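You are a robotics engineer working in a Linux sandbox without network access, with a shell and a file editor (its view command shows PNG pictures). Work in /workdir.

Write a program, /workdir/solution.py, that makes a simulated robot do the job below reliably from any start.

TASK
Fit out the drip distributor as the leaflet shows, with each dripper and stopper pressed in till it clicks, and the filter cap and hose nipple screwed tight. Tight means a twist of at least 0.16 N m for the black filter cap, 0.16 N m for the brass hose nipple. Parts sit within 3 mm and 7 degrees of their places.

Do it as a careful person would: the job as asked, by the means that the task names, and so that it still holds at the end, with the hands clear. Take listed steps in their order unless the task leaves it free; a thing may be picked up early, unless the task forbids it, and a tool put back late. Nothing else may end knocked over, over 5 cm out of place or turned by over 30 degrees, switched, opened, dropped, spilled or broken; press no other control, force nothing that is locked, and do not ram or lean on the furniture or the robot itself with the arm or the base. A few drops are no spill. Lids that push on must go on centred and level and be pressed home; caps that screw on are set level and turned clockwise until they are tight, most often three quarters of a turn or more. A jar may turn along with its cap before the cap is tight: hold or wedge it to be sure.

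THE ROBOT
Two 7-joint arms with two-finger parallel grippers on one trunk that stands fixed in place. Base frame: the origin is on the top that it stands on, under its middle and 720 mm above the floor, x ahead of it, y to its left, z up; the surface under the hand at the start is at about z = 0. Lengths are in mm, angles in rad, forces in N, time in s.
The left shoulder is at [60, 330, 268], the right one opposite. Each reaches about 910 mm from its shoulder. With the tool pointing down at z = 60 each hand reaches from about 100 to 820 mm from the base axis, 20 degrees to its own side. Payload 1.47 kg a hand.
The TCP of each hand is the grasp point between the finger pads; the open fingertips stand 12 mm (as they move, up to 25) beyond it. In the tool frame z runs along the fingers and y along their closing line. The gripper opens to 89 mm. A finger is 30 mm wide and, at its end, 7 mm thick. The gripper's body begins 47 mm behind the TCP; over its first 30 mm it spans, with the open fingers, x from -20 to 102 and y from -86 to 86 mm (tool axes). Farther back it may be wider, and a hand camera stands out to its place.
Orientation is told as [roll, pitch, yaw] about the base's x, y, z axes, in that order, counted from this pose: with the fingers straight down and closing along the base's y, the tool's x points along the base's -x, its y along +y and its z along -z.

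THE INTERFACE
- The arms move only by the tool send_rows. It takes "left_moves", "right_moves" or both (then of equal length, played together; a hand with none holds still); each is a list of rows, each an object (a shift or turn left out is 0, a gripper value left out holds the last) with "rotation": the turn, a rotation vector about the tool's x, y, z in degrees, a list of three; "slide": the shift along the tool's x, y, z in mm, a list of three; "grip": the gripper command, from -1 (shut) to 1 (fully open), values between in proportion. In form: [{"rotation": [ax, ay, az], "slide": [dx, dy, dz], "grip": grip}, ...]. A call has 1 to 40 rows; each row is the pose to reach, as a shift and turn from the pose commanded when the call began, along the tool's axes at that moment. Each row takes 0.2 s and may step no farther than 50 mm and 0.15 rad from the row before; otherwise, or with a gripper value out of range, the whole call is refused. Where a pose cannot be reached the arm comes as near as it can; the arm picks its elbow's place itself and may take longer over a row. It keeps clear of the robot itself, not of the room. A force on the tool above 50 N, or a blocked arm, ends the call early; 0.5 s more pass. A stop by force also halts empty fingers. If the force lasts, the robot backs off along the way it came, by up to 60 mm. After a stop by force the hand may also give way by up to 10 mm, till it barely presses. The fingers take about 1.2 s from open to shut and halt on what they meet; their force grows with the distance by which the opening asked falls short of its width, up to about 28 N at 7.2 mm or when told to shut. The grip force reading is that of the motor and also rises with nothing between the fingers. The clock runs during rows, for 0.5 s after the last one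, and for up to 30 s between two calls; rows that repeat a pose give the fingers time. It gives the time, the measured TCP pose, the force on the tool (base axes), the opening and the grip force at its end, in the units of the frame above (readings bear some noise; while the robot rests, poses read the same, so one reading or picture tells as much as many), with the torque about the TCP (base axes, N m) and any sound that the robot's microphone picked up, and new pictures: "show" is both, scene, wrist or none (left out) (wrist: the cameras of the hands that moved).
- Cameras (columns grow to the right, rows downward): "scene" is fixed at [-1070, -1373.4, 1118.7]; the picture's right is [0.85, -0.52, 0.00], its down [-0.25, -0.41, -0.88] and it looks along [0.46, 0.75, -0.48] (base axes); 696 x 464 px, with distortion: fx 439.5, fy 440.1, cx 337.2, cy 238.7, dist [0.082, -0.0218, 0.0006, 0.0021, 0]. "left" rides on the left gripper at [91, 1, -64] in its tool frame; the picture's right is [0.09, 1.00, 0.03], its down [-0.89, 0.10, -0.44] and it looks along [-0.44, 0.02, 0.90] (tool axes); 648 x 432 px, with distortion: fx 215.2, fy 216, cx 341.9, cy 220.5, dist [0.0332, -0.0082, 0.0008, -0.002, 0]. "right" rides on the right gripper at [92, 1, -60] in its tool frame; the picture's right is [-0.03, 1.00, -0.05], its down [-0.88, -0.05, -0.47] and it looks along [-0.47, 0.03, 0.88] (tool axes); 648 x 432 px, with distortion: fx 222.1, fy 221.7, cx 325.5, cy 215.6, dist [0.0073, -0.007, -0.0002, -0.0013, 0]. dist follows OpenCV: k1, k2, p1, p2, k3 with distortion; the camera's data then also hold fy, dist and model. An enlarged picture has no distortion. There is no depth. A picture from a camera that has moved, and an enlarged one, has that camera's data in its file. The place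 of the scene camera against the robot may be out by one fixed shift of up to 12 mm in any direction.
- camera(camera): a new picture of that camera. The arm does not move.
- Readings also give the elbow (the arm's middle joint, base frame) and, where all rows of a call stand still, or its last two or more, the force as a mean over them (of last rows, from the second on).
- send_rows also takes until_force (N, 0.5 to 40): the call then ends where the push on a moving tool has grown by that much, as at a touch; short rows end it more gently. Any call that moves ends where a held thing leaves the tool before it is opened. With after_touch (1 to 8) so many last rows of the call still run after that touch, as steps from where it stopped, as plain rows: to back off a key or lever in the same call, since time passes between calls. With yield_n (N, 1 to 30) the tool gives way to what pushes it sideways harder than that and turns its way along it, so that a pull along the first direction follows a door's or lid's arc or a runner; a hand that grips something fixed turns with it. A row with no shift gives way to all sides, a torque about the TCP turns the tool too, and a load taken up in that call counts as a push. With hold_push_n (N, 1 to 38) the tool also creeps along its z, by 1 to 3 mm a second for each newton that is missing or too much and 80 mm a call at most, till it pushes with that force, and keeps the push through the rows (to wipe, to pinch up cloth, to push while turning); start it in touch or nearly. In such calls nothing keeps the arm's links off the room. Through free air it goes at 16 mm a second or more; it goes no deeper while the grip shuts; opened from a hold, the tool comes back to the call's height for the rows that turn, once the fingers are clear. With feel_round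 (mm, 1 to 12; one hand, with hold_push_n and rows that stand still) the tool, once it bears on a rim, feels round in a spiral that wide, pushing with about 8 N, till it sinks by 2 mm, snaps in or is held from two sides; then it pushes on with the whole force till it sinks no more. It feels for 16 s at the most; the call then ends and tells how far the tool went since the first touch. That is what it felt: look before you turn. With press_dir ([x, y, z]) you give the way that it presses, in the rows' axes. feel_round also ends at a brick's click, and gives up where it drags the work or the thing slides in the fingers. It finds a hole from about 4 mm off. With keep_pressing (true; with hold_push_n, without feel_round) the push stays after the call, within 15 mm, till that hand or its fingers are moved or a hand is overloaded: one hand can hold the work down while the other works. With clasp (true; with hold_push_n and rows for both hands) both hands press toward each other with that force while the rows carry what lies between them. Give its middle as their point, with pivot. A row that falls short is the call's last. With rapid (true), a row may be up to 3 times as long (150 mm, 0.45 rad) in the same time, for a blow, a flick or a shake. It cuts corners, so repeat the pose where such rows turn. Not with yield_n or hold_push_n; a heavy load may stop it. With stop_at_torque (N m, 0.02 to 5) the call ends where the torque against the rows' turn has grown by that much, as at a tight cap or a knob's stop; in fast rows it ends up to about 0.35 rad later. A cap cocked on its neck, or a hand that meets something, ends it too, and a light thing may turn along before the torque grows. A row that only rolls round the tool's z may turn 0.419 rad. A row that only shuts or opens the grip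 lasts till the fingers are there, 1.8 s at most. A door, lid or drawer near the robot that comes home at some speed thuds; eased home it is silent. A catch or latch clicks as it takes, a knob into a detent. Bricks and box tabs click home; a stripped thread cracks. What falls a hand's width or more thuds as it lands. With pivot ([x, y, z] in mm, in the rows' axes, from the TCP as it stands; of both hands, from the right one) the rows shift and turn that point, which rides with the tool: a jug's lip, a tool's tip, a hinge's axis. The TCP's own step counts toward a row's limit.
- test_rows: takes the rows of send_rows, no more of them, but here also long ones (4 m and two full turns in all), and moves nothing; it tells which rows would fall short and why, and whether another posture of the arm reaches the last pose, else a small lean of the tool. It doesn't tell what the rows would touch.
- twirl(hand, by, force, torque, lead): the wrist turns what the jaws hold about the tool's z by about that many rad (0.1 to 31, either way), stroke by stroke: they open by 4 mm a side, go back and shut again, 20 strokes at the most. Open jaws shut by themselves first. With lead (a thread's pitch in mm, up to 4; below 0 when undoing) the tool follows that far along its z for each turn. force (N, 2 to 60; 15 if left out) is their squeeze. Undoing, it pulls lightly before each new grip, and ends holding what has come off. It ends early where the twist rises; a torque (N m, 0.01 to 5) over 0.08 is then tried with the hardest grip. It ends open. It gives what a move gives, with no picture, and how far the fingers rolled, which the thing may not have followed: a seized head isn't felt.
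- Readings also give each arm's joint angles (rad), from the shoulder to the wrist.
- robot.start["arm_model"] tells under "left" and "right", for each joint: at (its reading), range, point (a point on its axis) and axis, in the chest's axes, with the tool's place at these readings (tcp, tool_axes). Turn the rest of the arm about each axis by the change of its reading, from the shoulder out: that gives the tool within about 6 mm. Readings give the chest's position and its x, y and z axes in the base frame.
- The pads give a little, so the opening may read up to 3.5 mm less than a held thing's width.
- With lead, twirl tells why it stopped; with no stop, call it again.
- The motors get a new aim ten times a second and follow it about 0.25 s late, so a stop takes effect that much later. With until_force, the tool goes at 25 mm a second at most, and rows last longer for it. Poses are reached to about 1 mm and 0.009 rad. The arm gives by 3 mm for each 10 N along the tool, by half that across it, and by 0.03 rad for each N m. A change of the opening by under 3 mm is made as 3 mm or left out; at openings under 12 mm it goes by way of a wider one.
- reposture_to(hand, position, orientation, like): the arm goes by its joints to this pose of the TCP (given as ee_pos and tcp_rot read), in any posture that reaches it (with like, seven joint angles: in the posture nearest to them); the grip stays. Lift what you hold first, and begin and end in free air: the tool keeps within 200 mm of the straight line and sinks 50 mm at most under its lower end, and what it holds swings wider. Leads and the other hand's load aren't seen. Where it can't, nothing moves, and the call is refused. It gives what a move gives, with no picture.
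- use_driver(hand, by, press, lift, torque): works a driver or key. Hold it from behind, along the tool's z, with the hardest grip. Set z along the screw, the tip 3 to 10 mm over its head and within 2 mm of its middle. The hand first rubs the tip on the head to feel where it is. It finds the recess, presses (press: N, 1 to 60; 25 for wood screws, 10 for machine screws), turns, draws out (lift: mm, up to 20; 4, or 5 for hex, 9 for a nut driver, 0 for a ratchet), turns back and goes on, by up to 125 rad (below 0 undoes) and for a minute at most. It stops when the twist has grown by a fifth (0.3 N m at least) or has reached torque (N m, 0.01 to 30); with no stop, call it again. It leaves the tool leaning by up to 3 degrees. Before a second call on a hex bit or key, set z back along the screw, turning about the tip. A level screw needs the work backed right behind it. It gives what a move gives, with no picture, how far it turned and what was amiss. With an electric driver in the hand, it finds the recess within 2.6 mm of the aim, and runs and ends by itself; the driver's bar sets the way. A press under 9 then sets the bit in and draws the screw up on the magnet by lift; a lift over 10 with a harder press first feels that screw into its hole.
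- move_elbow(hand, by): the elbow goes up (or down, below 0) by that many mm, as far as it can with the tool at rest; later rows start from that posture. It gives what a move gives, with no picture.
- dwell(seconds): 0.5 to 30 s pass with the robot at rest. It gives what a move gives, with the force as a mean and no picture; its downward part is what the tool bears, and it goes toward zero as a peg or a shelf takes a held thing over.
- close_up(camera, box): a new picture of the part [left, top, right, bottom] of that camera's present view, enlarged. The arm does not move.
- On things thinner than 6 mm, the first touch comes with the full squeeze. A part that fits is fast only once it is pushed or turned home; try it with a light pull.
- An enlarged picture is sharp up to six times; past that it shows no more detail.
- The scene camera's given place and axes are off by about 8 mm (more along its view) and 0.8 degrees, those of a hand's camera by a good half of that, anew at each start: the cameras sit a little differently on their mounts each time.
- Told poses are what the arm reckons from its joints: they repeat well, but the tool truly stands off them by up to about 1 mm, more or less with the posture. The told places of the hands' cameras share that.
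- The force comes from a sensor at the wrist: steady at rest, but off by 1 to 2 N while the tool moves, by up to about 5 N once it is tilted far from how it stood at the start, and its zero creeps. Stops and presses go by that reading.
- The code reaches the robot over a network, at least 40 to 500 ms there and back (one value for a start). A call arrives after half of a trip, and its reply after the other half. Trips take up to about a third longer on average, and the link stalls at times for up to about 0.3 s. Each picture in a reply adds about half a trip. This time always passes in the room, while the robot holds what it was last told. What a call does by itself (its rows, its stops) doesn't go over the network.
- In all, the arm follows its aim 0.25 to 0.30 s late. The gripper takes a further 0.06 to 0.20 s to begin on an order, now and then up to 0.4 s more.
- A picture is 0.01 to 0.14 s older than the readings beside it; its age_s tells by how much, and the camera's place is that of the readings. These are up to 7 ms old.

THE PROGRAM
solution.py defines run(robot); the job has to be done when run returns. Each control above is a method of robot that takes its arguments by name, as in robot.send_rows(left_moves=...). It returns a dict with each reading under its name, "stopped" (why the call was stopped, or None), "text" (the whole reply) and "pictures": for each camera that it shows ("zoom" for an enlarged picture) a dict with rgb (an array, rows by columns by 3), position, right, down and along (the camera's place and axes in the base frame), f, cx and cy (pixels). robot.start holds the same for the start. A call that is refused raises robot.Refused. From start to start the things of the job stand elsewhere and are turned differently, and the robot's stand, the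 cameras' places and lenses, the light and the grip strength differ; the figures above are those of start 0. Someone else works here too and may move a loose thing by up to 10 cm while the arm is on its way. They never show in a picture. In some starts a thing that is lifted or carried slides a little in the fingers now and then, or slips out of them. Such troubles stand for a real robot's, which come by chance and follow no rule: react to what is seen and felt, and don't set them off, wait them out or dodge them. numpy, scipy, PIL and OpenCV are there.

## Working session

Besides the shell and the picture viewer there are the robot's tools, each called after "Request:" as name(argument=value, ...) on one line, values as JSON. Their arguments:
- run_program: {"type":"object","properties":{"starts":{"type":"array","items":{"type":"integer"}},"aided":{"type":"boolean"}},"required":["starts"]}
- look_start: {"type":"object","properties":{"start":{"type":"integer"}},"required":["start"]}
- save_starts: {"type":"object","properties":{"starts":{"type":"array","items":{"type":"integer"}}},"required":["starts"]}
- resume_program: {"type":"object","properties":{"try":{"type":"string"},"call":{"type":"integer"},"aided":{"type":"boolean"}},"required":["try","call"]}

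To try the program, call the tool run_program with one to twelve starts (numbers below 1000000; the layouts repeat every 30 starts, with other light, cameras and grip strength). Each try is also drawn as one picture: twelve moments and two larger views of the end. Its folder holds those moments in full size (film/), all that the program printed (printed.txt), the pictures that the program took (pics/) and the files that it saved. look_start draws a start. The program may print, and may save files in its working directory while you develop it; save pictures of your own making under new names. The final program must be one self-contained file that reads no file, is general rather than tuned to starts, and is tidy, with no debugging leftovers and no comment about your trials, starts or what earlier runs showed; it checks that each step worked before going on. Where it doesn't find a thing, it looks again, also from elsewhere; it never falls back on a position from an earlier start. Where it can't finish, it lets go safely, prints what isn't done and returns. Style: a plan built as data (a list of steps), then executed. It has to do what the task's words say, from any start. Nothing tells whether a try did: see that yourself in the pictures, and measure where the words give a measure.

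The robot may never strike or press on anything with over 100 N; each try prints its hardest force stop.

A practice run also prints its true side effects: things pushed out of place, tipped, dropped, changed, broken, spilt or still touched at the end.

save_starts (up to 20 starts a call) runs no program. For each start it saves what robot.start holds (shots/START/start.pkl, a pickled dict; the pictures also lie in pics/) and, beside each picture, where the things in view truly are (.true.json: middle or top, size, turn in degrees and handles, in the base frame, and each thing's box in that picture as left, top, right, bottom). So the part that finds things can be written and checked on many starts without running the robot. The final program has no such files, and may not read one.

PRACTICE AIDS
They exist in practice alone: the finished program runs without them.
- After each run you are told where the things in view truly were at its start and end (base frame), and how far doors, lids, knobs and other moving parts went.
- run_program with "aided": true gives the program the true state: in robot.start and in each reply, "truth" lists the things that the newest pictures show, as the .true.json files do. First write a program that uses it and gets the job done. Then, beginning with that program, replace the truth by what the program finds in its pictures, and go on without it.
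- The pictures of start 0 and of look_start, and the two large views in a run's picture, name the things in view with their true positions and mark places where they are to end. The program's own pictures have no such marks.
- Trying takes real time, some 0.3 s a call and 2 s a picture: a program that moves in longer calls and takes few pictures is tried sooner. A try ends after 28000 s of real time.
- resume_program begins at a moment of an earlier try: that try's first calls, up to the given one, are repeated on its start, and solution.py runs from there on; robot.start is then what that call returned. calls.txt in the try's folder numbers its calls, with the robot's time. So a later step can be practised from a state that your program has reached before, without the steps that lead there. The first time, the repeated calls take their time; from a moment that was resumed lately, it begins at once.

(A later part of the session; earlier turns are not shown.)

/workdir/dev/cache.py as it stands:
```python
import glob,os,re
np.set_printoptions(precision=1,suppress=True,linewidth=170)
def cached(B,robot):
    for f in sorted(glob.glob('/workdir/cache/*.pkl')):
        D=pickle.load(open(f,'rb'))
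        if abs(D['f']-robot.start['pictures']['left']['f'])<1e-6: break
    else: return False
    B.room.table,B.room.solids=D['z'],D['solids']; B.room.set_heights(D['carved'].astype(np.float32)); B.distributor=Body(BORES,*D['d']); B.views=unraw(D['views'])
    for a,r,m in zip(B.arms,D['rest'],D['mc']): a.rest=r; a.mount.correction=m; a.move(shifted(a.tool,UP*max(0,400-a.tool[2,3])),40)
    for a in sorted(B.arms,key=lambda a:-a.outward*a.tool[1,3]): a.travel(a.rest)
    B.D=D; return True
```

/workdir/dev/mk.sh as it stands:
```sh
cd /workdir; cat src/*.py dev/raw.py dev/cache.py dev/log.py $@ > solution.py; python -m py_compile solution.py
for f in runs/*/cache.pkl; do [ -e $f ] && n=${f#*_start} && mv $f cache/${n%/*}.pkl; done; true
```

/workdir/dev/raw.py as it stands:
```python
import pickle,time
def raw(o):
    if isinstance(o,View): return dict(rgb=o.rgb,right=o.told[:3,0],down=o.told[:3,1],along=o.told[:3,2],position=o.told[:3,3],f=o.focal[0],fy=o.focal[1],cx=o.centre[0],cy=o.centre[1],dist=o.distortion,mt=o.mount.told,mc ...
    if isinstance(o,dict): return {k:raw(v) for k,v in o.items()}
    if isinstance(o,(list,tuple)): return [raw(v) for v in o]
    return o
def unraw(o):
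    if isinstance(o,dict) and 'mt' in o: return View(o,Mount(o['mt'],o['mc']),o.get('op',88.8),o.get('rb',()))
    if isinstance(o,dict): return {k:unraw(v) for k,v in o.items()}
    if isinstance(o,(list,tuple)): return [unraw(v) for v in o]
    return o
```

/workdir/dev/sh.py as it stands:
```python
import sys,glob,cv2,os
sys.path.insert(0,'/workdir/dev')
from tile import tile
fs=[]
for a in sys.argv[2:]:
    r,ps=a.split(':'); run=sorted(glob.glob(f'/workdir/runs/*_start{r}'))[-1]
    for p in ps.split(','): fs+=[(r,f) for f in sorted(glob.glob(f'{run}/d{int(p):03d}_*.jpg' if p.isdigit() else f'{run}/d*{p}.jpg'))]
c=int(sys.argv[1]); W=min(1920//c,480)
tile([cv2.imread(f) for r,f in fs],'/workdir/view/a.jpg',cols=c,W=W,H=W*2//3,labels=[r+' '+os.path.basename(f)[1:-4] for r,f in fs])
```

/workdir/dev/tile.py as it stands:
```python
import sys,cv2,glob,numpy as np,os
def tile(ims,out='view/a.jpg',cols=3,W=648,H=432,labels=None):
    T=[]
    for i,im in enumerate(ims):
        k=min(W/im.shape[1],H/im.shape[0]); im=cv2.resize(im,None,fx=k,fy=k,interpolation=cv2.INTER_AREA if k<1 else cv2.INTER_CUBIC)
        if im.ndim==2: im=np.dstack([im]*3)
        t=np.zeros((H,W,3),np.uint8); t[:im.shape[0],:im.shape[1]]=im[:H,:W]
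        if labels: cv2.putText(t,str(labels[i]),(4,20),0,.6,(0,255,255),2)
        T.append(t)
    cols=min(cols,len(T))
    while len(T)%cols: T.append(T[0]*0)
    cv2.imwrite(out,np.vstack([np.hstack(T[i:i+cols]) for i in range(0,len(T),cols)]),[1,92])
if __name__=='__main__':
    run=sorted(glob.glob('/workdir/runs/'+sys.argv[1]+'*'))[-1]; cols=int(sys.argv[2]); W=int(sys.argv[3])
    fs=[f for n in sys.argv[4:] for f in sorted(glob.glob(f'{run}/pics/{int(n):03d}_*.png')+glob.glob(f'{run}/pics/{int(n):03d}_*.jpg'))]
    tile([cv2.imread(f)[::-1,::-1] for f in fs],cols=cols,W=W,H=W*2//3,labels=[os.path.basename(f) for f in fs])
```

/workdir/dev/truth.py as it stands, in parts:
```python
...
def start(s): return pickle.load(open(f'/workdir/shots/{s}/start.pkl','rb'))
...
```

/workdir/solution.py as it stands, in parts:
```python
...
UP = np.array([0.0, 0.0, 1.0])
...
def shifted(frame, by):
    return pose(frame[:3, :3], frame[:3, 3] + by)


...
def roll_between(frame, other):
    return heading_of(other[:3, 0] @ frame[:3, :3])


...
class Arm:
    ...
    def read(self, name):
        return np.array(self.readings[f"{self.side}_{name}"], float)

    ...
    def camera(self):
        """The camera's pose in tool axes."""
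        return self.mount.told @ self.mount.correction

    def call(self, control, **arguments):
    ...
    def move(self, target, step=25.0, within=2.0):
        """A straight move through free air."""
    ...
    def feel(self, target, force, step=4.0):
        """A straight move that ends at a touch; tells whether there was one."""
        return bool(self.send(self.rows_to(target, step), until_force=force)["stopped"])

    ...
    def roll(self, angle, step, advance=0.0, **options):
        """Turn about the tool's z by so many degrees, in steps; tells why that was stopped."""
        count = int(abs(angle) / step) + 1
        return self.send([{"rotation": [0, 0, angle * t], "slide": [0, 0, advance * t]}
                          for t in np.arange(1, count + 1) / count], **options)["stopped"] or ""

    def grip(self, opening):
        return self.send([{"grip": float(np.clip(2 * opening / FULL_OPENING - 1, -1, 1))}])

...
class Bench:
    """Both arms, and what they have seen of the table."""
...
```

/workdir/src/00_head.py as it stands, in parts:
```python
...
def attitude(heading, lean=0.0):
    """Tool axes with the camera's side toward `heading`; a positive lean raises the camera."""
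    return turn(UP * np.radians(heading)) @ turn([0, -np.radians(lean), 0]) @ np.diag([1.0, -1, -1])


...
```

```bash
cd /workdir && sh dev/mk.sh; python dev/ins.py '030*' | cut -c1-250 | sed 's/\( tw\)\{3,\}/ tw+/g'
```

```text
030_start30
 10 hose nipple |r d-37 B |r r120 B |r r-105 B |r r105 B |r r-70 skew18 B |r r-90 B |r r-110 skew-72 <the hose nipple is no longer where it wa> ? |r r90 B |r r-70 skew72 R laid |r d-37 t17. FR[-0.2,1.6,-5.4] tw <the right hand fell short> <the right 
 810 mesh filter |r d30 t32.2 H0.81
 901 filter cap |r d-45 t17.5 tw+ H0.21
 1095 red dripper |r r105 laid |r d-30 R t5. p10 p17 snap p24
 1207 red dripper |r r90 laid |r d65 R t13. FR[-0.1,-0.6,-8.1] p10 snap p17
 1308 red dripper |r d65 R R t13. FR[0.1,-1.1,-9.1] p10 p17 snap p24
 1376 blue dripper <neither hand gets at the blue dripper> <neither hand gets at the blue dripper> <neither hand gets at the blue dripper> <neither hand gets at the blue dripper> <neither hand gets at the blue dripper> <neither hand gets at the blue 
 1587 END 282 MB 183.12
030_start31
 121 hose nipple |l d50 R R t9.1 tw+ H-0.01 tw+ H-0.11 tw+ H-0.31 tw tw H-0.31
 545 mesh filter |l d0 t4.9 H-0.12
 602 filter cap |l d-0 t16.3 tw+ H-0.05
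 771 red dripper |r r120 laid |r r105 laid |l d65 t9. p10 p17 snap p24
 924 red dripper |r r90 laid |r d65 t16.7 FR[-0.5,-2.0,-4.2] p10 p17 p24 H2.02 p15 snap p27
 1075 red dripper |r r90 skew-35 laid |r d65 t12.6 FR[-0.2,-1.1,-8.4] p10 snap p17
 1196 blue dripper |l d65 t4.7 p10 p17 p24 H2.02 p15 p27 p33 snap p38
 1281 blue dripper |l r-120 B |l r-170 skew35 R R laid |r r-105 R laid |l d65 R t13.7 FR[-1.1,-1.1,-1.2] p10 snap p17
 1473 green dripper |r r-90 laid |l d65 R t14.8 FR[-0.2,-1.8,-7.8] p10 p17 snap p24
 1590 white stopper |l r-90 laid |r d-30 R t13.2 FR[-0.4,-1.0,-8.4] p10 snap p17
 1700 white stopper |l d-45 B |l r-105 R R laid |r d-30 R t5.1 p10 snap p17
 1819 END 298 MB 169.47
030_start33
 127 hose nipple |l r-105 laid |l d-37 STOP <the left hand was stopped: stopped in ro> |l r70 skew72 laid |l d-37 R R t16. FR[1.7,0.9,-4.0] tw+ H-1.35
 464 mesh filter |l d30 t30.8 H-1.14
 529 filter cap |l d30 t13.5 tw+ H-0.85
 697 red dripper |r r-90 laid |r d-37 R t5. p10 p17 snap p24
 823 red dripper |l r-90 R R laid |r d-30 R t5.3 p10 p17 p24 R R R H1.05 p15 snap p27
 973 red dripper R R R R STOP <the left hand fell short> |l r90 skew-35 <the fingers met something on their way t> |r r-50 skew35 laid |r d-30 R t4.6 p10 p17 p24 H1.35 p15 p27 p33 snap p38
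 1143 blue dripper |r r90 <the blue dripper is no longer where it w> ? R R R R |l r-50 skew-88 B |l r60 laid |l d50 R R R t7.9 p10 snap p17
 1310 blue dripper |l r-75 R R laid |r d-30 R t5.2 p10 p17 snap p24
 1417 green dripper |r r60 R laid |r d-30 R t12.5 FR[0.3,-0.8,-1.0] p10 p17 snap p24
 1560 white stopper |l r-90 laid |r r90 laid |l d-30 t4.5 p10 p17 snap p24
 1708 white stopper |l r90 laid |l d-37 R R t4.8 p10 p17 snap p24
 1813 END 304 MB 203.81
030_start35
 119 hose nipple |l r90 laid |l d-45 R R t10.8 tw+ H-0.08
 354 mesh filter |l d30 t3.6 H-0.24
 424 filter cap |l d40 t15.6 tw+ H-0.17
 598 red dripper |l r90 laid |l d-30 t5.1 p10 snap p17
 700 red dripper |r r-75 laid |l d-37 R t5.2 p10 p17 snap p24
 815 red dripper |r r90 laid |l d-37 R t7.6 p10 p17 snap p24
 930 blue dripper |r r-90 skew72 laid |l d65 R R t5.9 p10 snap p17
 1055 blue dripper |r d-30 R t4.5 p10 p17 snap p24
 1123 green dripper |l r60 R R laid |r d-30 R t5.1 p10 snap p17
 1242 white stopper ? |r r-90 laid |r r90 laid |l d-30 R R t4.7 p10 p17 snap p24
 1426 white stopper R R R R R |l r-90 R R R R R STOP <the fingers met something on their way t> |l r135 R R R R R R R R laid |l d-30 R R t5.1 p10 p17 snap p24
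 1593 END 305 MB 175.31
030_start36
 10 hose nipple |r r-75 R R R laid |l d-30 R t14.7 FR[-0.4,0.0,-2.5] tw+ H0.03
 296 mesh filter |l d-0 t4.4 H0.45
 388 filter cap ? |l d-0 t14.6 tw+ H0.35
 609 red dripper |r r-150 skew-35 laid |r r135 R R laid |r r-105 R R laid |r d-30 R R t4.6 snap p10
 834 red dripper |r r-90 laid |r d-37 R R t5.1 p10 p17 p24 H2.21 p15 snap p27
 967 red dripper |r r60 laid |r d-30 R t10.8 FR[-0.3,-0.5,-0.2] p10 snap p17
 1092 blue dripper |r r-90 skew18 laid |l d-30 R t4.7 p10 p17 snap p24
 1205 blue dripper |r d-30 R t12.6 FR[-0.3,0.7,-0.2] p10 p17 snap p24
 1298 green dripper |r r90 R laid |r d-30 R R t11.4 FR[-0.6,-0.9,-0.4] p10 snap p17
 1440 white stopper |r r-90 laid |r d-30 R R t5.2 p10 snap p17
 1551 white stopper |r r-120 laid |r d-37 R R t4.8 p10 snap p17
 1671 END 263 MB 165.9
030_start37
 146 hose nipple |r r90 laid |l d57 B laid |r d-45 R t12.4 tw+ R R H-0.33
 587 mesh filter |l d40 t33.4 H-0.12
 670 filter cap |l d50 t17. tw+ H-0.35 tw+ H-0.55 tw+ H-0.55 tw+ H-0.45 tw+
 2271 END 298 MB 70.64
030_start46
 10 hose nipple |r r105 laid |l d-45 R R t10.5 tw+ H0.11
 249 mesh filter R R R R ? |l d15 t3.6 H0.78
 327 filter cap R R R R ? |l d30 t14.5 tw+ H0.25
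 505 red dripper |r r-105 <the fingers met something on their way t> |r r-105 <the fingers met something on their way t> |r r-110 skew18 <the fingers met something on their way t> |r r135 <the fingers met something on their way t> |r r-105 <the finge
 936 red dripper |r d30 B t2.6 p10 p17 snap p24
 1002 red dripper R <the right hand fell short> |r r-90 laid |r d65 R t12.5 FR[-0.8,-0.2,-0.8] p10 p17 snap p24
 1135 blue dripper |r r90 laid |l d65 R t4.7 p10 p17 snap p24
 1260 blue dripper |r r-90 skew72 laid |r d65 R t15.1 FR[-1.5,-1.4,-9.7] p10 snap p17
 1390 green dripper |l r75 R R R R R R laid |l d-37 R R R t5.1 p10 p17 snap p24
 1526 white stopper R R R R R R R R |l r135 R R laid |l d-30 t14.3 FR[-1.7,-0.3,-9.7] p10 p17 p24 H2.57 p15 snap p27
 1683 white stopper |r r-90 laid |l d-45 R t14.2 FR[-2.8,1.7,-9.9] p10 p17 snap p24
 1818 END 283 MB 182.38
030_start55
 10 hose nipple |l d-30 R R t14.9 FR[0.1,-0.4,-0.6] tw+ H-1.05
 236 mesh filter ? |l d-15 t39.5 FR[-1.6,-0.4,-0.3] H-0.59
 324 filter cap ? |l d-15 t13. tw+ H-0.7
 493 red dripper |l d50 R t3.8 p10 snap p17
 556 red dripper |l r-90 laid |l d65 R R R R R t14.3 FR[-0.9,0.4,-0.8] p10 snap p17
 685 red dripper R R R R STOP <the left hand fell short> R R R R R R R |l r-90 B |l r150 R R R R R laid |r d-37 R t12.7 FR[0.2,-0.9,-9.0] p10 snap p17
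 844 blue dripper |l d57 <the fingers met something on their way t> |l d65 R R R R R t13.2 FR[-1.1,-0.4,-0.4] p10 p17 snap p24
 967 blue dripper |l d-37 R t12.9 FR[0.6,0.5,-0.5] p10 p17 snap p24
 1045 green dripper |r r110 skew-88 R R R laid |l d-45 R R t14. FR[-2.6,-0.5,-4.2] <the green dripper did not go into its se> t13.4 FR[0.1,-1.4,-10.0] p10 p17 p24 H1.21 p15 snap p27
 1224 white stopper |l d-37 R R t5.4 p10 snap p17
 1291 white stopper ? |l d-45 R t14.2 FR[-3.8,-0.6,-6.2] p10 snap p17
 1377 END 272 MB 116.66
```

```bash
cd /workdir && sed -n '/STEP filter cap/,$p' runs/030_start37/log.txt | cut -c1-170 | head -48; echo; sed -n '/STEP blue/,$p' runs/030_start30/log.txt | cut -c1-170 | head -30
```

```text
670 STEP filter cap at the well
694 identify filter cap [ 34.  196.   26.9] [ 28.2 195.4  22.9] h102 e90 m0.90 #17
694  choose left 3.04 direct phi50 skew0 play16
720   hover [-0.4  0.6 -0.1] [-0.  0. -0.] m0.98 s0.43 #18
728   took -0.66
728   hand [0.4 0.8 0.7] [0.  4.9 0. ] m0.75 s0.49 #19
748   hand [0.3 0.8 0.6] [0.1 5.6 0.1] m0.80 s0.20 #20
748   seat [0. 0. 0.] #21
755   touch 4 [-0.1  0.4 17. ]
785   over right -30 0
796   twirl [172.3 180.1  91.2] -100 16 41.2 [-0.2 -0.6  2.2] 0.01 
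805   twirl [173.4 179.9  91.4] -100 16 40.8 [0.3 0.6 2. ] 0.01 
815   twirl [172.9 179.7  91.1] -100 16 41.2 [-0.3 -0.2  2.5] 0.0 
825   twirl [173.3 179.2  91.1] -100 16 41.5 [-1.4 -0.4  2.4] 0.03 
835   twirl [173.1 180.2  90.9] -100 16 40.8 [-0.3  0.4  1.8] 0.0 
844   twirl [173.4 179.3  91.2] -100 16 41.2 [-0.5  0.4  2.1] 0.02 
855   twirl [173.2 180.1  91.4] -100 16 41.2 [-0.2  3.3 -0.1] 0.02 
864   twirl [173.4 179.2  91.2] -100 16 40.8 [0.  0.9 2.1] 0.01 
874   twirl [173.3 180.1  91.2] -100 16 41.2 [ 0.2 -0.2  2.4] 0.01 
885   twirl [172.9 179.7  91.1] -100 16 41.5 [ 0.1 -0.5  2.8] 0.0 
894   twirl [172.9 179.7  91. ] -100 16 40.8 [-1.6 -0.4  2.1] 0.01 
904   twirl [173.4 179.5  91. ] -100 16 41.2 [-0.8 -0.5  2. ] 0.0 
915   twirl [173.2 179.6  90.9] -100 16 41.2 [-0.3  0.   2.3] -0.01 
925   twirl [173.4 179.6  90.9] -100 16 40.8 [-0.2  0.1  2.2] 0.0 
935   twirl [173.1 179.3  91.5] -100 16 41.2 [0.3 0.9 2.1] 0.01 
966   over left 30 0
970   touch 3 [0.1 0.1 6.7]
970   height -0.35
978   over left 30 0
989   twirl [172.5 180.3  91.4] 20 16 40.8 [-1.1  1.4  3.4] 0.03 
999   twirl [173.1 179.5  92.5] 20 16 41.2 [-4.6 -1.9  4.3] 0.02 
1009   twirl [173.5 180.   92.9] 20 16 41.5 [-3.1 -0.6  6.1] 0.03 
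1020   twirl [173.5 179.8  91.9] 19 16 41.2 [0.2 0.1 2.8] 0.0 
1030   twirl [173.6 180.5  91.5] 20 16 41.2 [-2.7  0.3  2.8] 0.03 
1040   twirl [173.5 180.2  91.8] 20 16 41.5 [-1.   1.1  4.4] 0.02 
1050   twirl [173.3 179.7  91.4] 20 16 41.2 [-1.8  0.7  3.7] 0.02 
1060   twirl [174.  180.   90.9] 20 16 41.2 [-1.5  1.2  3.7] 0.02 
1070   twirl [174.  180.1  92.1] 20 16 41.5 [-1.7  1.1  3.9] 0.02 
1080   twirl [173.  179.9  91.8] 20 16 41.2 [-5.6 -2.4  3.6] 0.03 
1091   twirl [173.4 179.8  92. ] 20 16 41.2 [-6.3 -2.2  3.6] 0.0 
1101   twirl [173.5 180.   92.1] 20 16 41.5 [-3.6 -0.4  3.9] -0.01 
1111   twirl [172.7 180.1  92. ] 20 16 41.2 [-4.  -0.6  3.3] 0.0 
1122   twirl [173.3 180.1  92.5] 20 16 41.2 [-3.8 -0.7  3.7] 0.01 
1132   twirl [173.7 180.1  91.9] 20 16 41.5 [-2.2  1.9  6.8] 0.03 
1151   over left -120 0
1155   touch 3 [ 0.1 -0.3  6.5]
1155   height -0.55
1162   over left -120 0

1376 STEP blue dripper at the front port 1
1390 identify blue dripper [ 262.  -544.    14.2] [ 258.4 -545.7   11.9] h174 e-39 m0.98 #46
1390 TROUBLE neither hand gets at the blue dripper
1404 identify blue dripper [ 258.4 -545.7   11.9] [ 258.2 -545.9   11.8] h174 e-39 m0.99 #47
1404 TROUBLE neither hand gets at the blue dripper
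1417 identify blue dripper [ 258.2 -545.9   11.8] [ 258.4 -545.9   11.8] h174 e-39 m0.95 #48
1417 TROUBLE neither hand gets at the blue dripper
1430 identify blue dripper [ 258.4 -545.9   11.8] [ 258.4 -545.9   11.9] h174 e-39 m0.94 #49
1430 TROUBLE neither hand gets at the blue dripper
1443 identify blue dripper [ 258.4 -545.9   11.9] [ 258.3 -545.9   11.8] h174 e-39 m0.97 #50
1443 TROUBLE neither hand gets at the blue dripper
1456 identify blue dripper [ 258.3 -545.9   11.8] [ 258.4 -545.6   11.8] h174 e-39 m0.97 #51
1456 TROUBLE neither hand gets at the blue dripper
1468 identify blue dripper [ 258.4 -545.6   11.8] [ 258.4 -545.8   11.8] h174 e-39 m0.97 #52
1468 TROUBLE neither hand gets at the blue dripper
1481 identify blue dripper [ 258.4 -545.8   11.8] [ 258.3 -545.9   11.9] h174 e-39 m0.93 #53
1481 TROUBLE neither hand gets at the blue dripper
1494 identify blue dripper [ 258.3 -545.9   11.9] [ 258.4 -545.8   11.9] h174 e-39 m0.97 #54
1494 TROUBLE neither hand gets at the blue dripper
1506 identify blue dripper [ 258.4 -545.8   11.9] [ 258.2 -545.7   11.8] h174 e-39 m0.97 #55
1506 TROUBLE neither hand gets at the blue dripper
1519 identify blue dripper [ 258.2 -545.7   11.8] [ 258.4 -545.9   11.8] h174 e-39 m0.93 #56
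1519 TROUBLE neither hand gets at the blue dripper
1531 identify blue dripper [ 258.4 -545.9   11.8] [ 258.2 -546.    11.8] h174 e-39 m0.93 #57
1531 TROUBLE neither hand gets at the blue dripper
1543 identify blue dripper [ 258.2 -546.    11.8] [ 258.2 -545.8   11.8] h174 e-39 m0.95 #58
1543 TROUBLE neither hand gets at the blue dripper
1555 identify blue dripper [ 258.2 -545.8   11.8] [ 258.3 -545.8   11.9] h174 e-39 m0.96 #59
1555 TROUBLE neither hand gets at the blue dripper
1567 identify blue dripper [ 258.3 -545.8   11.9] [ 258.3 -545.8   11.8] h174 e-39 m0.96 #60
```

```bash
cd /workdir && awk '{print}' runs/030_start37/calls.txt | sed -n 1,3p; awk '$0 ~ /7[4-9][0-9]\.[0-9] s|7[4-9][0-9]\.[0-9]/' runs/030_start37/calls.txt | cut -c1-160 | head -40; sed -n '/STEP filter cap/,/STEP red/p' runs/030_start31/log.txt | cut -c1-150; sed -n '/STEP hose/,/STEP mesh/p' runs/030_start31/log.txt | cut -c1-150 | head -50
```

```text
1 1.7 s send_rows
2 2.7 s send_rows
3 4.1 s send_rows
469 740.9 s reposture_to
470 743.2 s reposture_to
471 745.4 s reposture_to
472 746.6 s reposture_to
473 747.8 s send_rows
474 748.0 s close_up
475 748.5 s close_up
476 749.6 s send_rows
477 751.1 s send_rows
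478 752.0 s send_rows
479 753.0 s send_rows
480 753.9 s send_rows
481 755.3 s send_rows
482 756.5 s dwell
483 757.9 s send_rows
484 760.0 s send_rows
485 761.4 s reposture_to
486 763.3 s reposture_to
487 766.0 s reposture_to
488 768.6 s reposture_to
489 771.2 s reposture_to
490 772.5 s send_rows
491 772.7 s test_rows
492 772.9 s test_rows
493 775.8 s reposture_to
494 778.0 s reposture_to
495 780.5 s reposture_to
496 782.9 s reposture_to
497 784.9 s send_rows
498 787.4 s send_rows
499 788.7 s send_rows
500 789.6 s send_rows
501 791.7 s send_rows
502 795.6 s send_rows
503 796.7 s send_rows
504 798.6 s send_rows
505 799.6 s send_rows
993 1740.0 s send_rows
994 1742.6 s send_rows
995 1744.5 s send_rows
602 STEP filter cap at the well
617 identify filter cap [240.  804.   22.7] [240.5 804.3  18.7] h61 e90 m0.91 #11
617  choose left 1.32 direct phi-0 skew-0 play16
626   hover [-2.4 -0.5 -0. ] [-0. -0.  0.] m0.60 s0.47 #12
633   took -0.63
633   hand None #13
636   hand None #14
636   seat [0.4 0.  0.1] #15
642   touch 4 [-0.6  0.1 16.3]
650   over left 120 0
660   twirl [345.6 541.2  88.1] 59 16 43.2 [ 1.8 -2.7  0.5] 0.05 
670   twirl [345.4 540.9  88.1] 60 16 43.2 [ 3.  -1.4  0.7] 0.05 
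679   twirl [345.4 540.9  88.6] 60 16 42.7 [ 0.3 -3.8  2.5] 0.03 
689   twirl [345.1 540.9  88. ] 60 16 43.2 [ 3.2 -1.9  0.4] 0.02 
699   twirl [345.3 541.2  88.1] 60 16 43.2 [ 2.7 -0.8  0.7] 0.02 
708   twirl [345.2 540.7  88.2] 60 16 42.7 [ 0.6 -3.3  0.5] 0.03 
718   twirl [345.7 541.3  88.7] 60 16 43.2 [ 2.2 -1.7  0.5] 0.05 
728   twirl [345.4 541.4  87.4] 59 16 43.2 [ 2.3 -1.1  0.7] 0.05 
737   twirl [345.4 541.   88.3] 59 16 42.7 [ 2.2 -2.3  0.5] 0.04 
747   twirl [345.4 541.2  87.4] 60 16 43.7 [ 2.  -1.2  0.6] 0.04 
756   twirl [344.9 541.7  88.8] 93 16 43.7 [0.9 1.3 0.5] -0.24 stopped in row 13 (left hand): the torque grew by the amount asked; th
764   over left 90 0
769   touch 3 [-0.6 -0.2  7. ]
769   height -0.05
771 STEP red dripper at the back port 1
121 STEP hose nipple at the inlet
137 identify hose nipple [412.  562.    9.9] [413.  561.8   5.9] h22 e0 m0.93 #1
137  choose left 4.78 direct phi50 skew-0 play16
144   hover [ 0.2 -1.8 -0.2] [0.  0.  0.1] m0.99 s0.86 #2
150   took -0.24
150   hand [-0.5  0.  -0.6] [0.1 0.4 0.1] m0.98 s0.90 #3
154 TROUBLE reposture_to was refused: it found no way there; nothing moved
154 TROUBLE reposture_to was refused: it found no way there; nothing moved
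162   hand [-0.3 -0.2 -0.4] [0.1 1.7 0.1] m0.96 s0.43 #4
162   seat [-0.8 -0.9 -0. ] #5
171   touch 4 [ 0.5 -0.   9.1]
180   over left 0 0
190   twirl [302.9 578.6  68.7] -60 16 28.3 [ 2.8 -6.7  1.6] 0.04 
200   twirl [302.9 578.4  70. ] -60 16 28.3 [ 3.  -5.5  0.3] 0.04 
210   twirl [302.9 578.3  69. ] -60 16 28.3 [ 2.3 -6.4  1.2] 0.05 
219   twirl [303.1 578.6  70.1] -60 16 28.3 [ 2.9 -6.3  1. ] 0.04 
228   twirl [303.3 577.8  69.1] -60 16 28.3 [ 4.3 -7.1  0.9] 0.03 
238   twirl [302.7 578.6  69.4] -60 16 28.3 [ 1.2 -3.8  0.9] 0.04 
247   twirl [302.9 578.3  69.9] -60 16 28.3 [ 2.7 -6.6  1.2] 0.03 
256   twirl [302.9 578.7  69.9] -60 16 28.3 [ 2.2 -6.3  1.2] 0.04 
266   twirl [303.4 577.7  69.9] -60 16 28.3 [ 1.  -9.3  4.9] 0.04 
276   twirl [302.6 578.8  69.3] -60 16 28.3 [ 2.9 -6.1  0.9] 0.05 
286   twirl [301.1 580.8  69.7] -48 16 24.7 [-1.4  0.8 -0.1] -0.05 stopped in row 16 (left hand): the torque grew by the amount asked; th
292   twirl [303.5 581.   70.3] 59 16 27.1 [ 0.3 -0.1  0.1] -0.04 stopped in row 2 (left hand): the torque grew by the amount asked; the
298   twirl [302.8 580.2  70.5] 59 16 27.1 [0.2 0.8 0.1] -0.06 stopped in row 2 (left hand): the torque grew by the amount asked; the
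303   twirl [302.9 580.5  69.3] 60 16 27.1 [ 0.4  0.3 -0.1] -0.03 stopped in row 2 (left hand): the torque grew by the amount asked; the
308   twirl [303.1 580.8  70.8] 60 16 27.1 [0.2 0.5 0.5] -0.07 stopped in row 2 (left hand): the torque grew by the amount asked; the
316   over left 60 0
320   touch 3 [0.3 0.1 7. ]
320   height -0.01
326   over left 60 0
333   twirl [301.5 580.9  70.2] 119 16 27.1 [-0.1 -0.3  0.6] -0.06 stopped in row 2 (left hand): the torque grew by the amount asked; the
338   twirl [301.4 581.1  70.1] 118 16 27.1 [-0.4  0.2  0.5] -0.06 stopped in row 2 (left hand): the torque grew by the amount asked; the
343   twirl [301.4 581.2  70. ] 119 16 27.1 [-0.9  0.2  0.5] -0.07 stopped in row 2 (left hand): the torque grew by the amount asked; the
348   twirl [301.3 581.3  69.9] 120 16 27.1 [-0.4  0.1  0.3] -0.03 stopped in row 2 (left hand): the torque grew by the amount asked; the
353   twirl [301.7 580.7  70.7] 119 16 27.1 [ 0.  -0.2  0.3] -0.07 stopped in row 2 (left hand): the torque grew by the amount asked; the
358   twirl [301.7 580.7  70.6] 119 16 27.1 [ 0.2 -0.8  0.5] -0.07 stopped in row 2 (left hand): the torque grew by the amount asked; the
363   twirl [301.7 580.6  70.5] 119 16 27.1 [ 0.  -0.7  0.4] -0.06 stopped in row 2 (left hand): the torque grew by the amount asked; the
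368   twirl [301.7 580.7  70.4] 119 16 27.1 [-0.5  0.1  0.5] -0.08 stopped in row 2 (left hand): the torque grew by the amount asked; the
373   twirl [301.5 580.9  70.3] 119 16 27.1 [-0.8 -0.1  0.1] -0.05 stopped in row 2 (left hand): the torque grew by the amount asked; the
378   twirl [301.3 581.3  70.2] 119 16 27.1 [-0.7  0.7  0.2] -0.04 stopped in row 2 (left hand): the torque grew by the amount asked; the
384   twirl [301.7 580.6  70. ] 119 16 27.1 [-1.   0.4  0.4] -0.03 stopped in row 2 (left hand): the torque grew by the amount asked; the
389   twirl [301.6 580.7  69.9] 119 16 27.1 [-0.7  0.   0.2] -0.08 stopped in row 2 (left hand): the torque grew by the amount asked; the
394   twirl [301.5 580.8  69.9] 120 16 27.1 [-0.4  0.1  0.3] -0.05 stopped in row 2 (left hand): the torque grew by the amount asked; the
399   twirl [301.4 580.9  70.8] 119 16 27.1 [-1.1  0.5  0.7] -0.05 stopped in row 2 (left hand): the torque grew by the amount asked; the
404   twirl [301.1 581.5  70.7] 119 16 27.1 [-1.   1.3  0.4] -0.06 stopped in row 2 (left hand): the torque grew by the amount asked; the
412   over left 120 0
416   touch 3 [0.4 0.5 6.9]
416   height -0.11
422   over left 120 0
```

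```bash
cd /workdir && cat > /tmp/x.py <<'E'
def run(robot):
    L=[robot.start]; S='left'
    def go(rows,**k): L.append(robot.send_rows(**{S+'_moves':rows},show='wrist',**k)); return L[-1]
    def show(t,r):
        c=[t for t in r.get('truth',[]) if 'filter' in t['name']]
        print(t,r.get('clock'),r[S+'_ee_pos'],r[S+'_width'],r[S+'_contact_force'],r.get('heard'),c)
    show('s',go([{}]))
    show('open',go([{'grip':2*(41+8)/88.8-1}]))
    R=Rotation.from_euler('xyz',L[-1][S+'_tcp_rot']).as_matrix()@attitude(180)
    show('up',go([{'slide':(R[2]*10*k).tolist()} for k in range(1,6)]))
    show('wait',go([{}]*10))
E
cat src/00_head.py /tmp/x.py > solution.py
```

```text
(no output)
```

Request:
resume_program(try="030_start37", call=482, aided=true)

```text
start 37: the program ran to its end; ended at 765 s after 4 calls; force stops 0; side effects: none; picture: runs/031_start37/film.png
truly, at the start (base frame, mm): mesh filter middle [249.0, 170.0, 25.0], turned -21.0 degrees; red dripper middle [380.0, -94.0, 8.0], turned 45.0 degrees; green dripper middle [303.0, -255.0, 9.0], turned 126.0 degrees; white stopper middle [234.0, -75.0, 7.0], turned -15.0 degrees; red dripper middle [130.0, -77.0, 9.0], turned 97.0 degrees; blue dripper middle [314.0, -175.0, 9.0], turned -20.0 degrees; white stopper middle [215.0, -207.0, 7.0], turned 150.0 degrees; red dripper middle [10.0, -183.0, 9.0], turned 76.0 degrees; blue dripper middle [334.0, -92.0, 9.0], turned -80.0 degrees; black filter cap middle [28.0, 197.0, 17.0], turned 35.0 degrees; brass hose nipple middle [302.0, 273.0, 11.0], turned -60.0 degrees; drip distributor leaflet middle [548.0, 181.0, 129.0], turned -90.0 degrees; pump piston leaflet middle [458.0, -355.0, 129.0], turned -86.0 degrees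; red valve disc middle [266.0, -331.0, 4.0], turned -58.0 degrees; brass spreader middle [155.0, -228.0, 9.0], turned -119.0 degrees; black piston nut middle [228.0, -391.0, 6.0], turned -100.0 degrees
truly, at the end (base frame, mm): red dripper middle [380.0, -94.0, 8.0], turned 45.0 degrees; green dripper middle [303.0, -255.0, 9.0], turned 126.0 degrees; white stopper middle [234.0, -75.0, 7.0], turned -15.0 degrees; red dripper middle [130.0, -77.0, 9.0], turned 97.0 degrees; blue dripper middle [314.0, -175.0, 9.0], turned -20.0 degrees; white stopper middle [215.0, -207.0, 7.0], turned 150.0 degrees; red dripper middle [10.0, -183.0, 9.0], turned 76.0 degrees; blue dripper middle [334.0, -92.0, 9.0], turned -80.0 degrees; black filter cap middle [176.0, 183.0, 77.0], turned -96.0 degrees; brass hose nipple middle [125.0, 209.0, 56.0], turned -28.0 degrees; steel hoop middle [266.0, 468.0, 7.0], turned -110.0 degrees; pressing plate middle [112.0, 491.0, 44.0], turned -86.0 degrees; drip distributor leaflet middle [548.0, 181.0, 129.0], turned -90.0 degrees; red yoke middle [198.0, 580.0, 7.0], turned -4.0 degrees; brass spreader middle [155.0, -228.0, 9.0], turned -119.0 degrees
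s 758.0 [180.2, 186.5, 99.6] 41.2 [0.5, 0.1, -0.5] None [{'name': 'mesh filter', 'centre': [173.0, 180.0, 52.0], 'size': [23.0, 23.0, 53.0], 'yaw': -51.0, 'tilt': 0, 'foot_top_z': [26.0, 79.0]}, {'name': 'black filter cap', 'centre': [174.0, 180.0, 79.0], 'size': [42.0, 42.0, 37.0], 'yaw': -97.0, 'tilt': 5, 'foot_top_z': [58.0, 101.0]}]
open 759.7 [180.2, 186.5, 99.6] 48.5 [0.3, 0.1, -0.4] None [{'name': 'mesh filter', 'centre': [173.0, 180.0, 52.0], 'size': [23.0, 23.0, 53.0], 'yaw': -51.0, 'tilt': 0, 'foot_top_z': [26.0, 79.0]}, {'name': 'black filter cap', 'centre': [176.0, 183.0, 77.0], 'size': [42.0, 42.0, 37.0], 'yaw': -96.0, 'tilt': 6, 'foot_top_z': [56.0, 98.0]}]
up 761.7 [180.3, 186.8, 149.6] 48.5 [0.0, 0.1, -0.6] None [{'name': 'mesh filter', 'centre': [173.0, 180.0, 52.0], 'size': [23.0, 23.0, 53.0], 'yaw': -51.0, 'tilt': 0, 'foot_top_z': [26.0, 79.0]}, {'name': 'black filter cap', 'centre': [176.0, 183.0, 77.0], 'size': [42.0, 42.0, 37.0], 'yaw': -96.0, 'tilt': 6, 'foot_top_z': [56.0, 98.0]}]
wait 764.5 [180.3, 186.9, 149.5] 48.5 [0.0, 0.4, -0.8] None [{'name': 'mesh filter', 'centre': [173.0, 180.0, 52.0], 'size': [23.0, 23.0, 53.0], 'yaw': -51.0, 'tilt': 0, 'foot_top_z': [26.0, 79.0]}, {'name': 'black filter cap', 'centre': [176.0, 183.0, 77.0], 'size': [42.0, 42.0, 37.0], 'yaw': -96.0, 'tilt': 6, 'foot_top_z': [56.0, 98.0]}]
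```

```bash
cd /workdir && cat > /tmp/x.py <<'E'
def run(robot):
    L=[robot.start]; S='right'
    def go(rows,**k): L.append(robot.send_rows(**{S+'_moves':rows},show='wrist',**k)); return L[-1]
    def show(t,r):
        c=[(t['centre'],t['yaw'],t['tilt']) for t in r.get('truth',[]) if 'filter' in t['name']]
        print(t,r.get('clock'),r[S+'_ee_pos'],round(r[S+'_tcp_rot'][2],2),r[S+'_width'],r[S+'_contact_force'],r[S+'_torque'],r.get('heard'),c)
    show('s',go([{}]))
    for i in range(2):
        show('grip',go([{'grip':-1}]))
        for j in range(3): show('t',go([{'rotation':[0,0,a],'slide':[0,0,3.1*a/360]} for a in range(8,41,8)]))
        show('open',go([{'grip':2*(42+9)/88.8-1}]))
        show('back',go([{'rotation':[0,0,-20*k]} for k in range(1,7)]))
E
cat src/00_head.py /tmp/x.py > solution.py
```

```text
(no output)
```

Request:
resume_program(try="030_start37", call=500, aided=true)

```text
start 37: the program ran to its end; ended at 811 s after 13 calls; force stops 0; side effects: none; picture: runs/032_start37/film.png
truly, at the start (base frame, mm): mesh filter middle [249.0, 170.0, 25.0], turned -21.0 degrees; red dripper middle [380.0, -94.0, 8.0], turned 45.0 degrees; green dripper middle [303.0, -255.0, 9.0], turned 126.0 degrees; white stopper middle [234.0, -75.0, 7.0], turned -15.0 degrees; red dripper middle [130.0, -77.0, 9.0], turned 97.0 degrees; blue dripper middle [314.0, -175.0, 9.0], turned -20.0 degrees; white stopper middle [215.0, -207.0, 7.0], turned 150.0 degrees; red dripper middle [10.0, -183.0, 9.0], turned 76.0 degrees; blue dripper middle [334.0, -92.0, 9.0], turned -80.0 degrees; black filter cap middle [28.0, 197.0, 17.0], turned 35.0 degrees; brass hose nipple middle [302.0, 273.0, 11.0], turned -60.0 degrees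; drip distributor leaflet middle [548.0, 181.0, 129.0], turned -90.0 degrees; pump piston leaflet middle [458.0, -355.0, 129.0], turned -86.0 degrees; red valve disc middle [266.0, -331.0, 4.0], turned -58.0 degrees; brass spreader middle [155.0, -228.0, 9.0], turned -119.0 degrees; black piston nut middle [228.0, -391.0, 6.0], turned -100.0 degrees
truly, at the end (base frame, mm): red dripper middle [380.0, -94.0, 8.0], turned 45.0 degrees; green dripper middle [303.0, -255.0, 9.0], turned 126.0 degrees; white stopper middle [234.0, -75.0, 7.0], turned -15.0 degrees; red dripper middle [130.0, -77.0, 9.0], turned 97.0 degrees; blue dripper middle [314.0, -175.0, 9.0], turned -20.0 degrees; white stopper middle [215.0, -207.0, 7.0], turned 150.0 degrees; red dripper middle [10.0, -183.0, 9.0], turned 76.0 degrees; blue dripper middle [334.0, -92.0, 9.0], turned -80.0 degrees; black filter cap middle [172.0, 180.0, 74.0], turned 26.0 degrees; brass hose nipple middle [125.0, 209.0, 56.0], turned -28.0 degrees; pressing plate middle [112.0, 491.0, 44.0], turned -86.0 degrees; drip distributor leaflet middle [548.0, 181.0, 129.0], turned -90.0 degrees; red yoke middle [198.0, 580.0, 7.0], turned -4.0 degrees; brass spreader middle [155.0, -228.0, 9.0], turned -119.0 degrees
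s 789.3 [172.1, 179.6, 90.9] -2.79 54.0 [0.1, -0.2, -0.4] [0.04, 0.02, 0.0] None [([175.0, 183.0, 77.0], -96.0, 4)]
grip 791.4 [172.1, 180.1, 91.0] -2.8 41.5 [-2.1, 1.2, -0.4] [0.02, 0.02, -0.01] None [([172.0, 180.0, 76.0], -95.0, 0)]
t 793.2 [172.2, 180.1, 90.7] 2.79 41.5 [-2.9, 0.9, -0.3] [0.01, 0.04, 0.03] None [([172.0, 180.0, 75.0], -134.0, 0)]
t 795.1 [172.2, 180.0, 90.5] 2.09 41.5 [-1.6, -1.2, 0.0] [0.18, -0.05, 0.02] None [([172.0, 180.0, 75.0], -175.0, 0)]
t 796.9 [172.3, 180.1, 90.2] 1.39 41.5 [-0.5, 0.2, -0.4] [0.21, -0.07, -0.02] None [([172.0, 180.0, 75.0], 146.0, 0)]
open 798.3 [172.3, 179.4, 89.9] 1.39 50.8 [0.4, -0.1, -0.2] [0.03, 0.05, 0.0] None [([172.0, 180.0, 75.0], 146.0, 0)]
back 800.4 [172.6, 179.8, 90.3] -2.79 50.8 [0.4, -0.2, -0.5] [0.05, 0.06, 0.0] None [([172.0, 180.0, 75.0], 146.0, 0)]
grip 802.3 [172.5, 179.9, 90.3] -2.79 41.5 [0.2, 0.1, -0.2] [0.04, 0.05, -0.02] None [([172.0, 180.0, 75.0], 146.0, 0)]
t 804.2 [172.5, 179.8, 90.0] 2.79 41.5 [0.0, 0.0, -0.5] [0.04, 0.06, 0.0] None [([172.0, 180.0, 74.0], 106.0, 0)]
t 806.0 [172.3, 179.8, 89.4] 2.09 41.5 [-0.2, -0.4, -0.4] [0.06, 0.04, 0.0] None [([172.0, 180.0, 74.0], 66.0, 0)]
t 807.8 [172.3, 179.8, 89.1] 1.4 41.5 [-0.3, -0.2, -0.3] [0.03, 0.02, -0.01] None [([172.0, 180.0, 74.0], 26.0, 0)]
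open 809.0 [172.3, 179.8, 89.1] 1.4 50.5 [0.5, -0.1, -0.5] [0.03, 0.06, 0.0] None [([172.0, 180.0, 74.0], 26.0, 0)]
back 811.0 [172.5, 179.3, 89.4] -2.79 50.5 [0.5, -0.1, -0.5] [0.03, 0.07, 0.0] None [([172.0, 180.0, 74.0], 26.0, 0)]
```

```bash
cd /workdir && cat > /tmp/x.py <<'E'
def run(robot):
    B=Bench(robot); a=B.arms[1]; start=a.tool
    def show(t):
        r=a.call('camera',camera='right')
        c=[(t['centre'],t['yaw'],t['tilt']) for t in r.get('truth',[]) if 'filter' in t['name']]
        print(t,a.read('ee_pos'),a.opening,a.read('contact_force'),a.read('torque')[2],a.heard,c)
    for i in range(13):
        a.grip(0)
        if i==0: show('grip')
        s=a.roll(120,8,1.03,stop_at_torque=.3); show('t '+s[:20])
        a.grip(50.6); a.roll(roll_between(a.tool,start),23); a.move(start)
        if s: break
E
cat src/*.py /tmp/x.py > solution.py
```

```text
(no output)
```

Request:
resume_program(try="030_start37", call=500, aided=true)

```text
start 37: the program crashed; ended at 788 s after 0 calls; force stops 0; side effects: none; picture: runs/033_start37/film.png
truly, at the start (base frame, mm): mesh filter middle [249.0, 170.0, 25.0], turned -21.0 degrees; red dripper middle [380.0, -94.0, 8.0], turned 45.0 degrees; green dripper middle [303.0, -255.0, 9.0], turned 126.0 degrees; white stopper middle [234.0, -75.0, 7.0], turned -15.0 degrees; red dripper middle [130.0, -77.0, 9.0], turned 97.0 degrees; blue dripper middle [314.0, -175.0, 9.0], turned -20.0 degrees; white stopper middle [215.0, -207.0, 7.0], turned 150.0 degrees; red dripper middle [10.0, -183.0, 9.0], turned 76.0 degrees; blue dripper middle [334.0, -92.0, 9.0], turned -80.0 degrees; black filter cap middle [28.0, 197.0, 17.0], turned 35.0 degrees; brass hose nipple middle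 [302.0, 273.0, 11.0], turned -60.0 degrees; drip distributor leaflet middle [548.0, 181.0, 129.0], turned -90.0 degrees; pump piston leaflet middle [458.0, -355.0, 129.0], turned -86.0 degrees; red valve disc middle [266.0, -331.0, 4.0], turned -58.0 degrees; brass spreader middle [155.0, -228.0, 9.0], turned -119.0 degrees; black piston nut middle [228.0, -391.0, 6.0], turned -100.0 degrees
truly, at the end (base frame, mm): white stopper middle [234.0, -75.0, 7.0], turned -15.0 degrees; red dripper middle [130.0, -77.0, 9.0], turned 97.0 degrees; red dripper middle [10.0, -183.0, 9.0], turned 76.0 degrees; black filter cap middle [175.0, 183.0, 77.0], turned -96.0 degrees; brass hose nipple middle [125.0, 209.0, 56.0], turned -28.0 degrees; steel hoop middle [266.0, 468.0, 7.0], turned -110.0 degrees; pressing plate middle [112.0, 491.0, 44.0], turned -86.0 degrees; drip distributor leaflet middle [548.0, 181.0, 129.0], turned -90.0 degrees; red yoke middle [198.0, 580.0, 7.0], turned -4.0 degrees
Traceback (most recent call last):
  File "solution.py", line 2168, in run
    B=Bench(robot); a=B.arms[1]; start=a.tool
  File "solution.py", line 1424, in __init__
    self.arms = left, right = [Arm(robot, side, readings, self.room) for side in ("left", "right")]
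                               ~~~^^^^^^^^^^^^^^^^^^^^^^^^^^^^^^^^^^
  File "solution.py", line 1085, in __init__
    self.lens = View(robot.start["pictures"][side], self.mount)
                     ~~~~~~~~~~~~~~~~~~~~~~~^^^^^^
KeyError: 'left'
```

```bash
cd /workdir && cat > dev/res.py <<'E'
def resumed(robot):
    robot.start['pictures']={s:robot.camera(camera=s)['pictures'][s] for s in('left','right')}
    return Bench(robot)
def truth(a,name):
    r=a.call('camera',camera=a.side)
    return [(t['centre'],t['yaw'],t['tilt']) for t in r.get('truth',[]) if name in t['name']]
E
sed -i 's/B=Bench(robot)/B=resumed(robot)/' /tmp/x.py; cat src/*.py dev/res.py /tmp/x.py > solution.py
```

```text
(no output)
```

Request:
resume_program(try="030_start37", call=500, aided=true)

```text
start 37: the program ran to its end; ended at 894 s after 63 calls; force stops 0; side effects: none; picture: runs/034_start37/film.png
truly, at the start (base frame, mm): mesh filter middle [249.0, 170.0, 25.0], turned -21.0 degrees; red dripper middle [380.0, -94.0, 8.0], turned 45.0 degrees; green dripper middle [303.0, -255.0, 9.0], turned 126.0 degrees; white stopper middle [234.0, -75.0, 7.0], turned -15.0 degrees; red dripper middle [130.0, -77.0, 9.0], turned 97.0 degrees; blue dripper middle [314.0, -175.0, 9.0], turned -20.0 degrees; white stopper middle [215.0, -207.0, 7.0], turned 150.0 degrees; red dripper middle [10.0, -183.0, 9.0], turned 76.0 degrees; blue dripper middle [334.0, -92.0, 9.0], turned -80.0 degrees; black filter cap middle [28.0, 197.0, 17.0], turned 35.0 degrees; brass hose nipple middle [302.0, 273.0, 11.0], turned -60.0 degrees; drip distributor leaflet middle [548.0, 181.0, 129.0], turned -90.0 degrees; pump piston leaflet middle [458.0, -355.0, 129.0],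 turned -86.0 degrees; red valve disc middle [266.0, -331.0, 4.0], turned -58.0 degrees; brass spreader middle [155.0, -228.0, 9.0], turned -119.0 degrees; black piston nut middle [228.0, -391.0, 6.0], turned -100.0 degrees
truly, at the end (base frame, mm): white stopper middle [234.0, -75.0, 7.0], turned -15.0 degrees; red dripper middle [130.0, -77.0, 9.0], turned 97.0 degrees; red dripper middle [10.0, -183.0, 9.0], turned 76.0 degrees; black filter cap middle [172.0, 180.0, 66.0], turned 172.0 degrees; brass hose nipple middle [125.0, 209.0, 56.0], turned -28.0 degrees; steel hoop middle [266.0, 468.0, 7.0], turned -110.0 degrees; pressing plate middle [112.0, 491.0, 44.0], turned -86.0 degrees; drip distributor leaflet middle [548.0, 181.0, 129.0], turned -90.0 degrees; red yoke middle [198.0, 580.0, 7.0], turned -4.0 degrees
grip [172.1 180.1  91. ] 41.5 [-2.   1.1 -0.5] -0.02  [([172.0, 180.0, 76.0], -95.0, 0)]
t  [172.4 180.2  90.4] 41.5 [ 0.   2.4 -0.6] 0.02  [([172.0, 180.0, 75.0], 146.0, 0)]
t  [172.4 180.2  91.1] 41.5 [1.9 2.6 0.5] -0.03  [([172.0, 180.0, 74.0], 26.0, 0)]
t  [172.5 180.6  90.7] 41.5 [0.3 2.7 0.7] 0.01  [([172.0, 180.0, 73.0], -94.0, 0)]
t  [172.3 179.8  89.9] 41.5 [ 0.5 -0.4 -0.4] -0.01  [([172.0, 180.0, 72.0], 146.0, 0)]
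t  [172.4 180.4  90.2] 41.5 [ 1.6 -0.5 -0.6] -0.03  [([172.0, 180.0, 71.0], 25.0, 0)]
t  [172.1 180.1  90.5] 41.5 [ 0.2 -0.8  2.5] 0.04  [([172.0, 180.0, 70.0], -94.0, 0)]
t  [172.3 180.3  90.7] 41.5 [2.5 2.8 0.4] 0.02  [([172.0, 180.0, 69.0], 146.0, 0)]
t  [172.3 179.9  90.7] 41.5 [ 1.2 -0.2  2. ] -0.01  [([172.0, 180.0, 68.0], 26.0, 0)]
t  [172.3 180.6  90.1] 41.5 [ 0.1  3.3 -0.7] 0.04  [([172.0, 180.0, 67.0], -94.0, 0)]
t stopped in row 13 (r [172.1 180.5  90.2] 41.5 [-1.5  0.9 -0.4] -0.3  [([172.0, 180.0, 66.0], 172.0, 0)]
```

```bash
cd /workdir && cat > /tmp/x.py <<'E'
def run(robot):
    B=resumed(robot); a=B.arms[0]
    def show(t): print(t,a.read('ee_pos'),a.opening,a.read('contact_force'),a.read('torque')[2],a.heard,truth(a,'filter cap'))
    show('s')
    for i in range(3):
        a.feel(shifted(a.tool,-UP*6),4+4*i,1); show('down')
    a.grip(50); show('open')
    for i in range(3): a.call('dwell',seconds=15); show('wait')
E
cat src/*.py dev/res.py /tmp/x.py > solution.py; python dev/sh.py 3 37:18,19,20; ls runs/030_start37/ | head -0
```

```text
Traceback (most recent call last):
  File "/workdir/dev/sh.py", line 9, in <module>
    tile([cv2.imread(f) for r,f in fs],'/workdir/view/a.jpg',cols=c,W=W,H=W*2//3,labels=[r+' '+os.path.basename(f)[1:-4] for r,f in fs])
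    ~~~~^^^^^^^^^^^^^^^^^^^^^^^^^^^^^^^^^^^^^^^^^^^^^^^^^^^^^^^^^^^^^^^^^^^^^^^^^^^^^^^^^^^^^^^^^^^^^^^^^^^^^^^^^^^^^^^^^^^^^^^^^^^^^^^^
  File "/workdir/dev/tile.py", line 11, in tile
    while len(T)%cols: T.append(T[0]*0)
          ~~~~~~^~~~~
ZeroDivisionError: integer modulo by zero
```

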